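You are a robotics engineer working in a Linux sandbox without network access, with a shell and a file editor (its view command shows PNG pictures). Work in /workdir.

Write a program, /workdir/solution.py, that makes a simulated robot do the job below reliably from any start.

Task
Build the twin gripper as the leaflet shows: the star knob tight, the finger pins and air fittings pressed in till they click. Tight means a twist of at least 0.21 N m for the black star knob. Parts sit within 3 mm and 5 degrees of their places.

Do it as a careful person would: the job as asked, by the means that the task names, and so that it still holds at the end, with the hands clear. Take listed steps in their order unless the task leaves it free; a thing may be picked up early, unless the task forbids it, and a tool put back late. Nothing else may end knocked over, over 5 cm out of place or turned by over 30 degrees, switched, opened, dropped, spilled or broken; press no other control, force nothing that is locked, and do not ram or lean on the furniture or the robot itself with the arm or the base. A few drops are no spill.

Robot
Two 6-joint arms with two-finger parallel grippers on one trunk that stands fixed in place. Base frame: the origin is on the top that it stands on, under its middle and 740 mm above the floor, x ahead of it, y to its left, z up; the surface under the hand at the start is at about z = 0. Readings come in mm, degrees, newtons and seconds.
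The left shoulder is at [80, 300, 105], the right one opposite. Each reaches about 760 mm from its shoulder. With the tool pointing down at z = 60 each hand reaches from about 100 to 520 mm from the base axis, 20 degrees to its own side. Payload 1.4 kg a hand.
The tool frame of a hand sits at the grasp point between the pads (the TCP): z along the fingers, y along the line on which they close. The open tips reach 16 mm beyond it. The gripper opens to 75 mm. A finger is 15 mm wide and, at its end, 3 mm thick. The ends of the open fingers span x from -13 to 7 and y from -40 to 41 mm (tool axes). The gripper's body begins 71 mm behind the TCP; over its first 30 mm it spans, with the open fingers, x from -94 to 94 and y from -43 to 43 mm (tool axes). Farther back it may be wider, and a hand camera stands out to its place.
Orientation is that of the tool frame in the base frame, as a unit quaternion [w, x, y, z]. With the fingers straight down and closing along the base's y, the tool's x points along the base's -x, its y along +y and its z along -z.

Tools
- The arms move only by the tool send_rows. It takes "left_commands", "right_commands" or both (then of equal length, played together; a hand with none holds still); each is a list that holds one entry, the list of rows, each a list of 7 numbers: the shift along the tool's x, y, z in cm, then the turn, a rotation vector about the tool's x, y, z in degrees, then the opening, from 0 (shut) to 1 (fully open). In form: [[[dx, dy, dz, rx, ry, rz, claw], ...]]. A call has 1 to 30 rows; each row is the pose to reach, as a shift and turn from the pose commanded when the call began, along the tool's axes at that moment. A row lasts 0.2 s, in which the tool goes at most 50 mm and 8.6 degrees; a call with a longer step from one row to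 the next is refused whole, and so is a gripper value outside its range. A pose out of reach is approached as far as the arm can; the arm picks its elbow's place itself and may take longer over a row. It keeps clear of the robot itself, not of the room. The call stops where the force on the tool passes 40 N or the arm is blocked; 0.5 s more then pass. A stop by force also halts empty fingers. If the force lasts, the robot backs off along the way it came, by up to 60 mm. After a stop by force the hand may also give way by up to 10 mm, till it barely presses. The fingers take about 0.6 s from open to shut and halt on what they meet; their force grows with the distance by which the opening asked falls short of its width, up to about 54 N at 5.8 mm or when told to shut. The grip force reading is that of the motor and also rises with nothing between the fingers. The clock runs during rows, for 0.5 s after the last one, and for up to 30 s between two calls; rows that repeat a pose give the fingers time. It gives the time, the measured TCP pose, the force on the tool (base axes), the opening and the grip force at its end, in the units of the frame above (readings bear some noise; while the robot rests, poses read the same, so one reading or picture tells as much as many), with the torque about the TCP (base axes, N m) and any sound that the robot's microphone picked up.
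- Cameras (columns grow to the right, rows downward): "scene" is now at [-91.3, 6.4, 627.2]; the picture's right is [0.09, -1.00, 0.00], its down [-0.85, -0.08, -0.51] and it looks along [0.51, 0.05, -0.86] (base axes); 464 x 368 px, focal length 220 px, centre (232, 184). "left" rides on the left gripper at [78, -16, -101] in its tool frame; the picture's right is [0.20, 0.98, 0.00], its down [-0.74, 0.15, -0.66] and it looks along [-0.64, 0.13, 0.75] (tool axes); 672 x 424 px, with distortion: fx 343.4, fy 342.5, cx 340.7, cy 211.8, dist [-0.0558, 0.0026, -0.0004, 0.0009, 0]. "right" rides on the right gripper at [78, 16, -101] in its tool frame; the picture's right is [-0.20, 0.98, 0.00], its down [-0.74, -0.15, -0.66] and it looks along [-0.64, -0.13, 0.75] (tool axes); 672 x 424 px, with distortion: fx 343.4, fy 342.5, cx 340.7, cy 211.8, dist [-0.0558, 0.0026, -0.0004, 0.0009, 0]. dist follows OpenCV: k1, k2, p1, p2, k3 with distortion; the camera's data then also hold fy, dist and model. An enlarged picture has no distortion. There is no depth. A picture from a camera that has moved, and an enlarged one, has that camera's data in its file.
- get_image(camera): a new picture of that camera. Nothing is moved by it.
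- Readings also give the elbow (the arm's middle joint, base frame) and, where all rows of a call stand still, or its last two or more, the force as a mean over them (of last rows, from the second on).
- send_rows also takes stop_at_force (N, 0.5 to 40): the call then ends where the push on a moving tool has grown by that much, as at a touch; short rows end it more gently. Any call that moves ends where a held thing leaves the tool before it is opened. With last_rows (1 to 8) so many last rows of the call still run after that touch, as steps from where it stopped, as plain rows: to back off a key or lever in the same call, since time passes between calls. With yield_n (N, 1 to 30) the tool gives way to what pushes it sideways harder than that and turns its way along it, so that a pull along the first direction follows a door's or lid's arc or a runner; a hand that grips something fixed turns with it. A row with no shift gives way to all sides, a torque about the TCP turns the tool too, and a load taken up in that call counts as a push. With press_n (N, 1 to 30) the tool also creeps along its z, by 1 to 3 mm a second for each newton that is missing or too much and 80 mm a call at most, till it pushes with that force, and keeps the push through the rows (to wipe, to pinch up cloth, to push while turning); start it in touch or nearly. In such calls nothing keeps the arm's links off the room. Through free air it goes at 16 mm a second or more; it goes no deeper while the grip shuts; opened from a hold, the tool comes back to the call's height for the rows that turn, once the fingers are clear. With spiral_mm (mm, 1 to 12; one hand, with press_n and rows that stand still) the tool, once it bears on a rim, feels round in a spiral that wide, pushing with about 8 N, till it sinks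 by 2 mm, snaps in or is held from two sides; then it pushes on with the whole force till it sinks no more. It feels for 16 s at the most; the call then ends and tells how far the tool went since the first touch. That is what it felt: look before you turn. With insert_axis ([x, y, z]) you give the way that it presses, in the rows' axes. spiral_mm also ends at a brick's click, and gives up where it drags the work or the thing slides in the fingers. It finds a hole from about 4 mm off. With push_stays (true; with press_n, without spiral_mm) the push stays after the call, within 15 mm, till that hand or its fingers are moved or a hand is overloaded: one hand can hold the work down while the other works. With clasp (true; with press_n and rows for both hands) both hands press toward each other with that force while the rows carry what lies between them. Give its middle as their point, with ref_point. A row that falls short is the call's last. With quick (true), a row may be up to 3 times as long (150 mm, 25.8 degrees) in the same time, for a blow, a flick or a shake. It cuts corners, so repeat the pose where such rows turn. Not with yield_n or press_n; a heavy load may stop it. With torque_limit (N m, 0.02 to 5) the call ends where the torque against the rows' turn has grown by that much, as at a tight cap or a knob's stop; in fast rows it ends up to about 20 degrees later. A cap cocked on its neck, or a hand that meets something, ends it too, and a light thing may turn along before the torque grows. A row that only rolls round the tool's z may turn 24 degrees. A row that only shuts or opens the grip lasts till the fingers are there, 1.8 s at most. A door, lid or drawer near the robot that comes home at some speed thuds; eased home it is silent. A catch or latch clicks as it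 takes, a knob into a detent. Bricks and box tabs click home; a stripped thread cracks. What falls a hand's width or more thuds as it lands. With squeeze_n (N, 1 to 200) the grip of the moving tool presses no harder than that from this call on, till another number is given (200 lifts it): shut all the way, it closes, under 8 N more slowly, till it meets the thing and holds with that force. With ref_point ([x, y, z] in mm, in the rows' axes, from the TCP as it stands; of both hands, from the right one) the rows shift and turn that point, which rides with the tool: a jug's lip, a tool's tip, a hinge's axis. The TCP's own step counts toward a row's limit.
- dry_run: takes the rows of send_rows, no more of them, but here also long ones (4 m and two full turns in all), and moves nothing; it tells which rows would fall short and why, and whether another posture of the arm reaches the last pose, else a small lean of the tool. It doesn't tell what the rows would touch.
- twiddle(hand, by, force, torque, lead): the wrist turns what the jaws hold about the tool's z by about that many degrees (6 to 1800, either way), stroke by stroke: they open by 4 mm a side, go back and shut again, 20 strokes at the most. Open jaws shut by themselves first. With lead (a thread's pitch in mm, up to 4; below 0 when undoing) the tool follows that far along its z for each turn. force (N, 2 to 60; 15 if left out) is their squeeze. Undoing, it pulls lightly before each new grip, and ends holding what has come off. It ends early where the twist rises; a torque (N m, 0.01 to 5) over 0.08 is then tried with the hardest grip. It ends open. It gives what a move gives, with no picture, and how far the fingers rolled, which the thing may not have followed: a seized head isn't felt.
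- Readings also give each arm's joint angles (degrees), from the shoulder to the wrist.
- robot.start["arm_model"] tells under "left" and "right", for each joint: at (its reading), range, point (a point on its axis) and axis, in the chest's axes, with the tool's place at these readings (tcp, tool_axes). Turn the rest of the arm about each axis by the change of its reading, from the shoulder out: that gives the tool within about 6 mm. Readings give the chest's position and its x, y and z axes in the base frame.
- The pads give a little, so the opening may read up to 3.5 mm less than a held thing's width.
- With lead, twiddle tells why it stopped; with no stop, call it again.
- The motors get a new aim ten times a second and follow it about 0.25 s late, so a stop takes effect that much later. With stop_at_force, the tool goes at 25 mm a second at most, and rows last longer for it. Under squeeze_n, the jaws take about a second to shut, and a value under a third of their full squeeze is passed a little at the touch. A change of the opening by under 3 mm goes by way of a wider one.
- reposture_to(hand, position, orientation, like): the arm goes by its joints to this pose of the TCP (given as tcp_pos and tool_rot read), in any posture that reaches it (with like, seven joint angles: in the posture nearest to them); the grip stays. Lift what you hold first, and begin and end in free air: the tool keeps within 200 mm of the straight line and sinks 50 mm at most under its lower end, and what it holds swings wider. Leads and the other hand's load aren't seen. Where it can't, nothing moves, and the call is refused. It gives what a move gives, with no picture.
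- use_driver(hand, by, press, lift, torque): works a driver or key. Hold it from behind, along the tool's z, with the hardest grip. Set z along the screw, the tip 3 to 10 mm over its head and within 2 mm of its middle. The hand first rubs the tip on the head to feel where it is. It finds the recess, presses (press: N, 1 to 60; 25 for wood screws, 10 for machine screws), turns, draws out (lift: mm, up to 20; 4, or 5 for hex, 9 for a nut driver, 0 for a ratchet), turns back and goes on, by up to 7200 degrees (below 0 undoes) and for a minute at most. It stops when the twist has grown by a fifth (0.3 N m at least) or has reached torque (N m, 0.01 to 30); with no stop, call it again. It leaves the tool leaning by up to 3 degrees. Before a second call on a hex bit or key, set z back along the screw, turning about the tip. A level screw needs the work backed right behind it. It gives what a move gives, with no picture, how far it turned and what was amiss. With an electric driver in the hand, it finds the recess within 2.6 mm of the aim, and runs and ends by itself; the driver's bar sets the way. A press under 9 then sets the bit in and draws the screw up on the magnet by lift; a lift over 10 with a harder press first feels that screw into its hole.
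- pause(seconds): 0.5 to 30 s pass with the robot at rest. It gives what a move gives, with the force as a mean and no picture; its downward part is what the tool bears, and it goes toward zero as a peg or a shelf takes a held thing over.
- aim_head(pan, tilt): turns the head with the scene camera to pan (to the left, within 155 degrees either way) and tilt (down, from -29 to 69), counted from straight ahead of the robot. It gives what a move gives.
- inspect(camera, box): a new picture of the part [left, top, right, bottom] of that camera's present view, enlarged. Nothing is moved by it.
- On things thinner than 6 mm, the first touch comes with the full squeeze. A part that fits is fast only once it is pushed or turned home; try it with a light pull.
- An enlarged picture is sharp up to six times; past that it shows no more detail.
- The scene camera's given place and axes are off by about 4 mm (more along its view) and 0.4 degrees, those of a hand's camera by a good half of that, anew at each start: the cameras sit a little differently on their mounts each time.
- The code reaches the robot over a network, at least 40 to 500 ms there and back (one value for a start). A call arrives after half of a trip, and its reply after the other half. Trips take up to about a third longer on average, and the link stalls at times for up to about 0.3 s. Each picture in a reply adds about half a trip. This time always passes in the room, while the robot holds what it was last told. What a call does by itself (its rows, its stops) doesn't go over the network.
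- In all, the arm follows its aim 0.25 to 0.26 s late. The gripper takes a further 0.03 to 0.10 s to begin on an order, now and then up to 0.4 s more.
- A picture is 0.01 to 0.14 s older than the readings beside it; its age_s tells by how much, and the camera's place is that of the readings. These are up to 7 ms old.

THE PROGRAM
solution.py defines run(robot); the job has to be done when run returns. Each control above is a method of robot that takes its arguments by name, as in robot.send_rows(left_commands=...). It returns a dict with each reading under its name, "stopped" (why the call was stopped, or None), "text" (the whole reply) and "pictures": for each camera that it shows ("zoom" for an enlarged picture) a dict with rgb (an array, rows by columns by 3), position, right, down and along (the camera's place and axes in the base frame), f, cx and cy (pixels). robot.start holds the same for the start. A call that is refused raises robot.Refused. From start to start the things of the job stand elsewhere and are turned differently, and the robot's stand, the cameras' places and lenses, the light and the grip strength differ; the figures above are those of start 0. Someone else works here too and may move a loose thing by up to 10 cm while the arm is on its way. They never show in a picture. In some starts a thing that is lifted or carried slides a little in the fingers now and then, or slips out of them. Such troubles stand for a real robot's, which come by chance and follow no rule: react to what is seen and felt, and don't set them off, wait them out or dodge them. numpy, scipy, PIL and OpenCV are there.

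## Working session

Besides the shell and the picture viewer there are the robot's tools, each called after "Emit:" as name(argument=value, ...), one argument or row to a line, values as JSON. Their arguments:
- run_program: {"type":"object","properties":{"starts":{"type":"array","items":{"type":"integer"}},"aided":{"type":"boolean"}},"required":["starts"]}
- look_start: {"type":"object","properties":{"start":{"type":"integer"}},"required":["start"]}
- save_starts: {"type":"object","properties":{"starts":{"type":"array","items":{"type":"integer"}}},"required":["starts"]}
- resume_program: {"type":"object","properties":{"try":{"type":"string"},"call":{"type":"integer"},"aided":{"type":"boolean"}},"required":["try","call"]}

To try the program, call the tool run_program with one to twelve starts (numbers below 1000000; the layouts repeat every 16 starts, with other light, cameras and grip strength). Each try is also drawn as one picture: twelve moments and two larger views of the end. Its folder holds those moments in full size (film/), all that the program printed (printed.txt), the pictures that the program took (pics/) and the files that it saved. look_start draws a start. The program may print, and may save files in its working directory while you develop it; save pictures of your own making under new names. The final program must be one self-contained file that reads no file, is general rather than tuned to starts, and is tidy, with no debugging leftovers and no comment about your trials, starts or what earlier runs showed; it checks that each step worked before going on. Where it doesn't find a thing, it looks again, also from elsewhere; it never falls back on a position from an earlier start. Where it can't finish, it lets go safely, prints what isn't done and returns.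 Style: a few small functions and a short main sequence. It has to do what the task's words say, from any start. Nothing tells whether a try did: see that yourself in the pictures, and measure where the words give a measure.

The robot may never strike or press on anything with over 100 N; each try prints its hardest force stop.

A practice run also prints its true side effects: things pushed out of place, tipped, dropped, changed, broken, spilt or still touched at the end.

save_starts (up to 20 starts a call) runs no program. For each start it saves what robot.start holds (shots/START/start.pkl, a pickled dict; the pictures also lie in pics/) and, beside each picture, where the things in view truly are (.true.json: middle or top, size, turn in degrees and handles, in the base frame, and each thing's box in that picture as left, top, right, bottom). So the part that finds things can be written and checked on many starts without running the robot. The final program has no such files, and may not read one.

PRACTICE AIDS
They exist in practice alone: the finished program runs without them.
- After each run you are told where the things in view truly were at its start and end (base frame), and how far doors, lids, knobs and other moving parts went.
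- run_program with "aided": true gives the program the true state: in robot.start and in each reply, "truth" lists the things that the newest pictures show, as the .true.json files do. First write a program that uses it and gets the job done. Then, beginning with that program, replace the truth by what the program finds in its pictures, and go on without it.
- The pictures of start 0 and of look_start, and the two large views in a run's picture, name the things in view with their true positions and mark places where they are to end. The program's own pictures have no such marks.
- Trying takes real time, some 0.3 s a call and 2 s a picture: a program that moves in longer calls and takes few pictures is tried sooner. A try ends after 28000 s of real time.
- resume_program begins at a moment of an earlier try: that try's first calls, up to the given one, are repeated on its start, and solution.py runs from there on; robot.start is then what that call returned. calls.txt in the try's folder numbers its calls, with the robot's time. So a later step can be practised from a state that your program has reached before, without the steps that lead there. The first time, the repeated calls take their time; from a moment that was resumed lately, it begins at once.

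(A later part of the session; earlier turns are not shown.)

View /workdir/runs/038_start125/film.png

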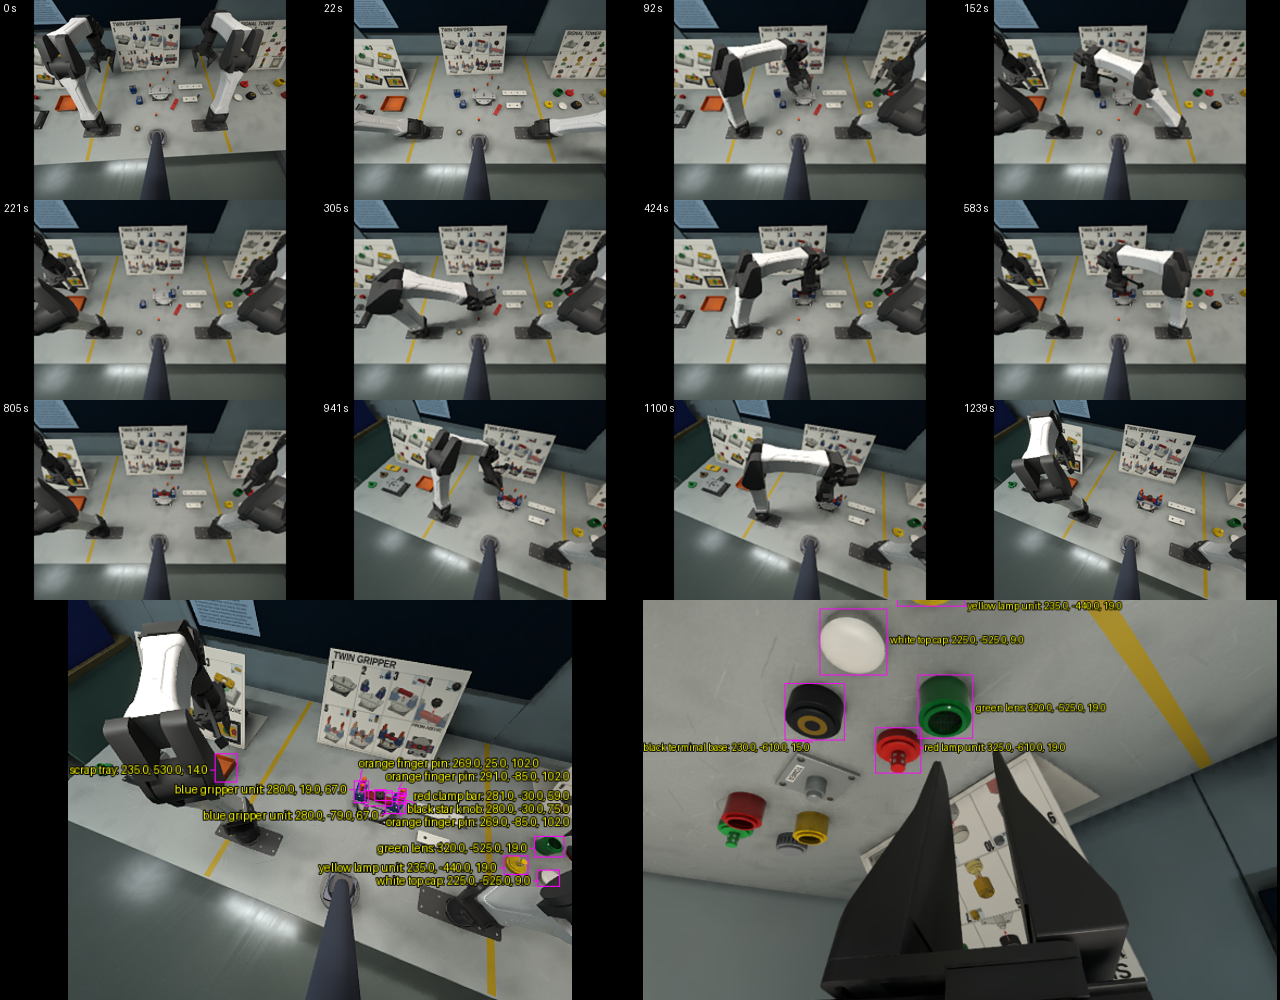

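```bash
cd /workdir && cmp solution.py runs/038_start125/solution.py && echo same; grep -n -i "twiddle\|torque_limit" runs/038_start125/calls.txt | cut -c1-220 | tail -n 12; grep -c -i click runs/038_start125/calls.txt; grep -n -i -B1 -A1 "left the tool" runs/038_start125/calls.txt | cut -c1-220; grep -n -i "TIGHT\|torque" solution.py | head -20
```

```text
same
0
781:        self.loose, self.built, self.tight = [], {}, False
1355:        roll(arm, (arm.pose() @ arm.grip)[:3, 3], 240, press_n=4, torque_limit=0.3)
1437:    roll(arm, knob.middle, 240, torque_limit=0.25)
1439:    while snug and roll(arm, knob.middle, 6, 2, torque_limit=1):
1440:        twists.append(arm.read('torque')[2])
1447:def tighten(bench):
1448:    """Runs the knob down the thread stroke by stroke, till it is tight."""
1467:            bench.tight, knob.pose = True, bench.fixture @ KNOBS.seats[0]
1470:    raise Trouble('the star knob does not get tight')
1509:                persist(tighten, bench)
1513:        print('Not done:', ', '.join(undone + ['tightening the star knob'] * (not bench.tight)))
```

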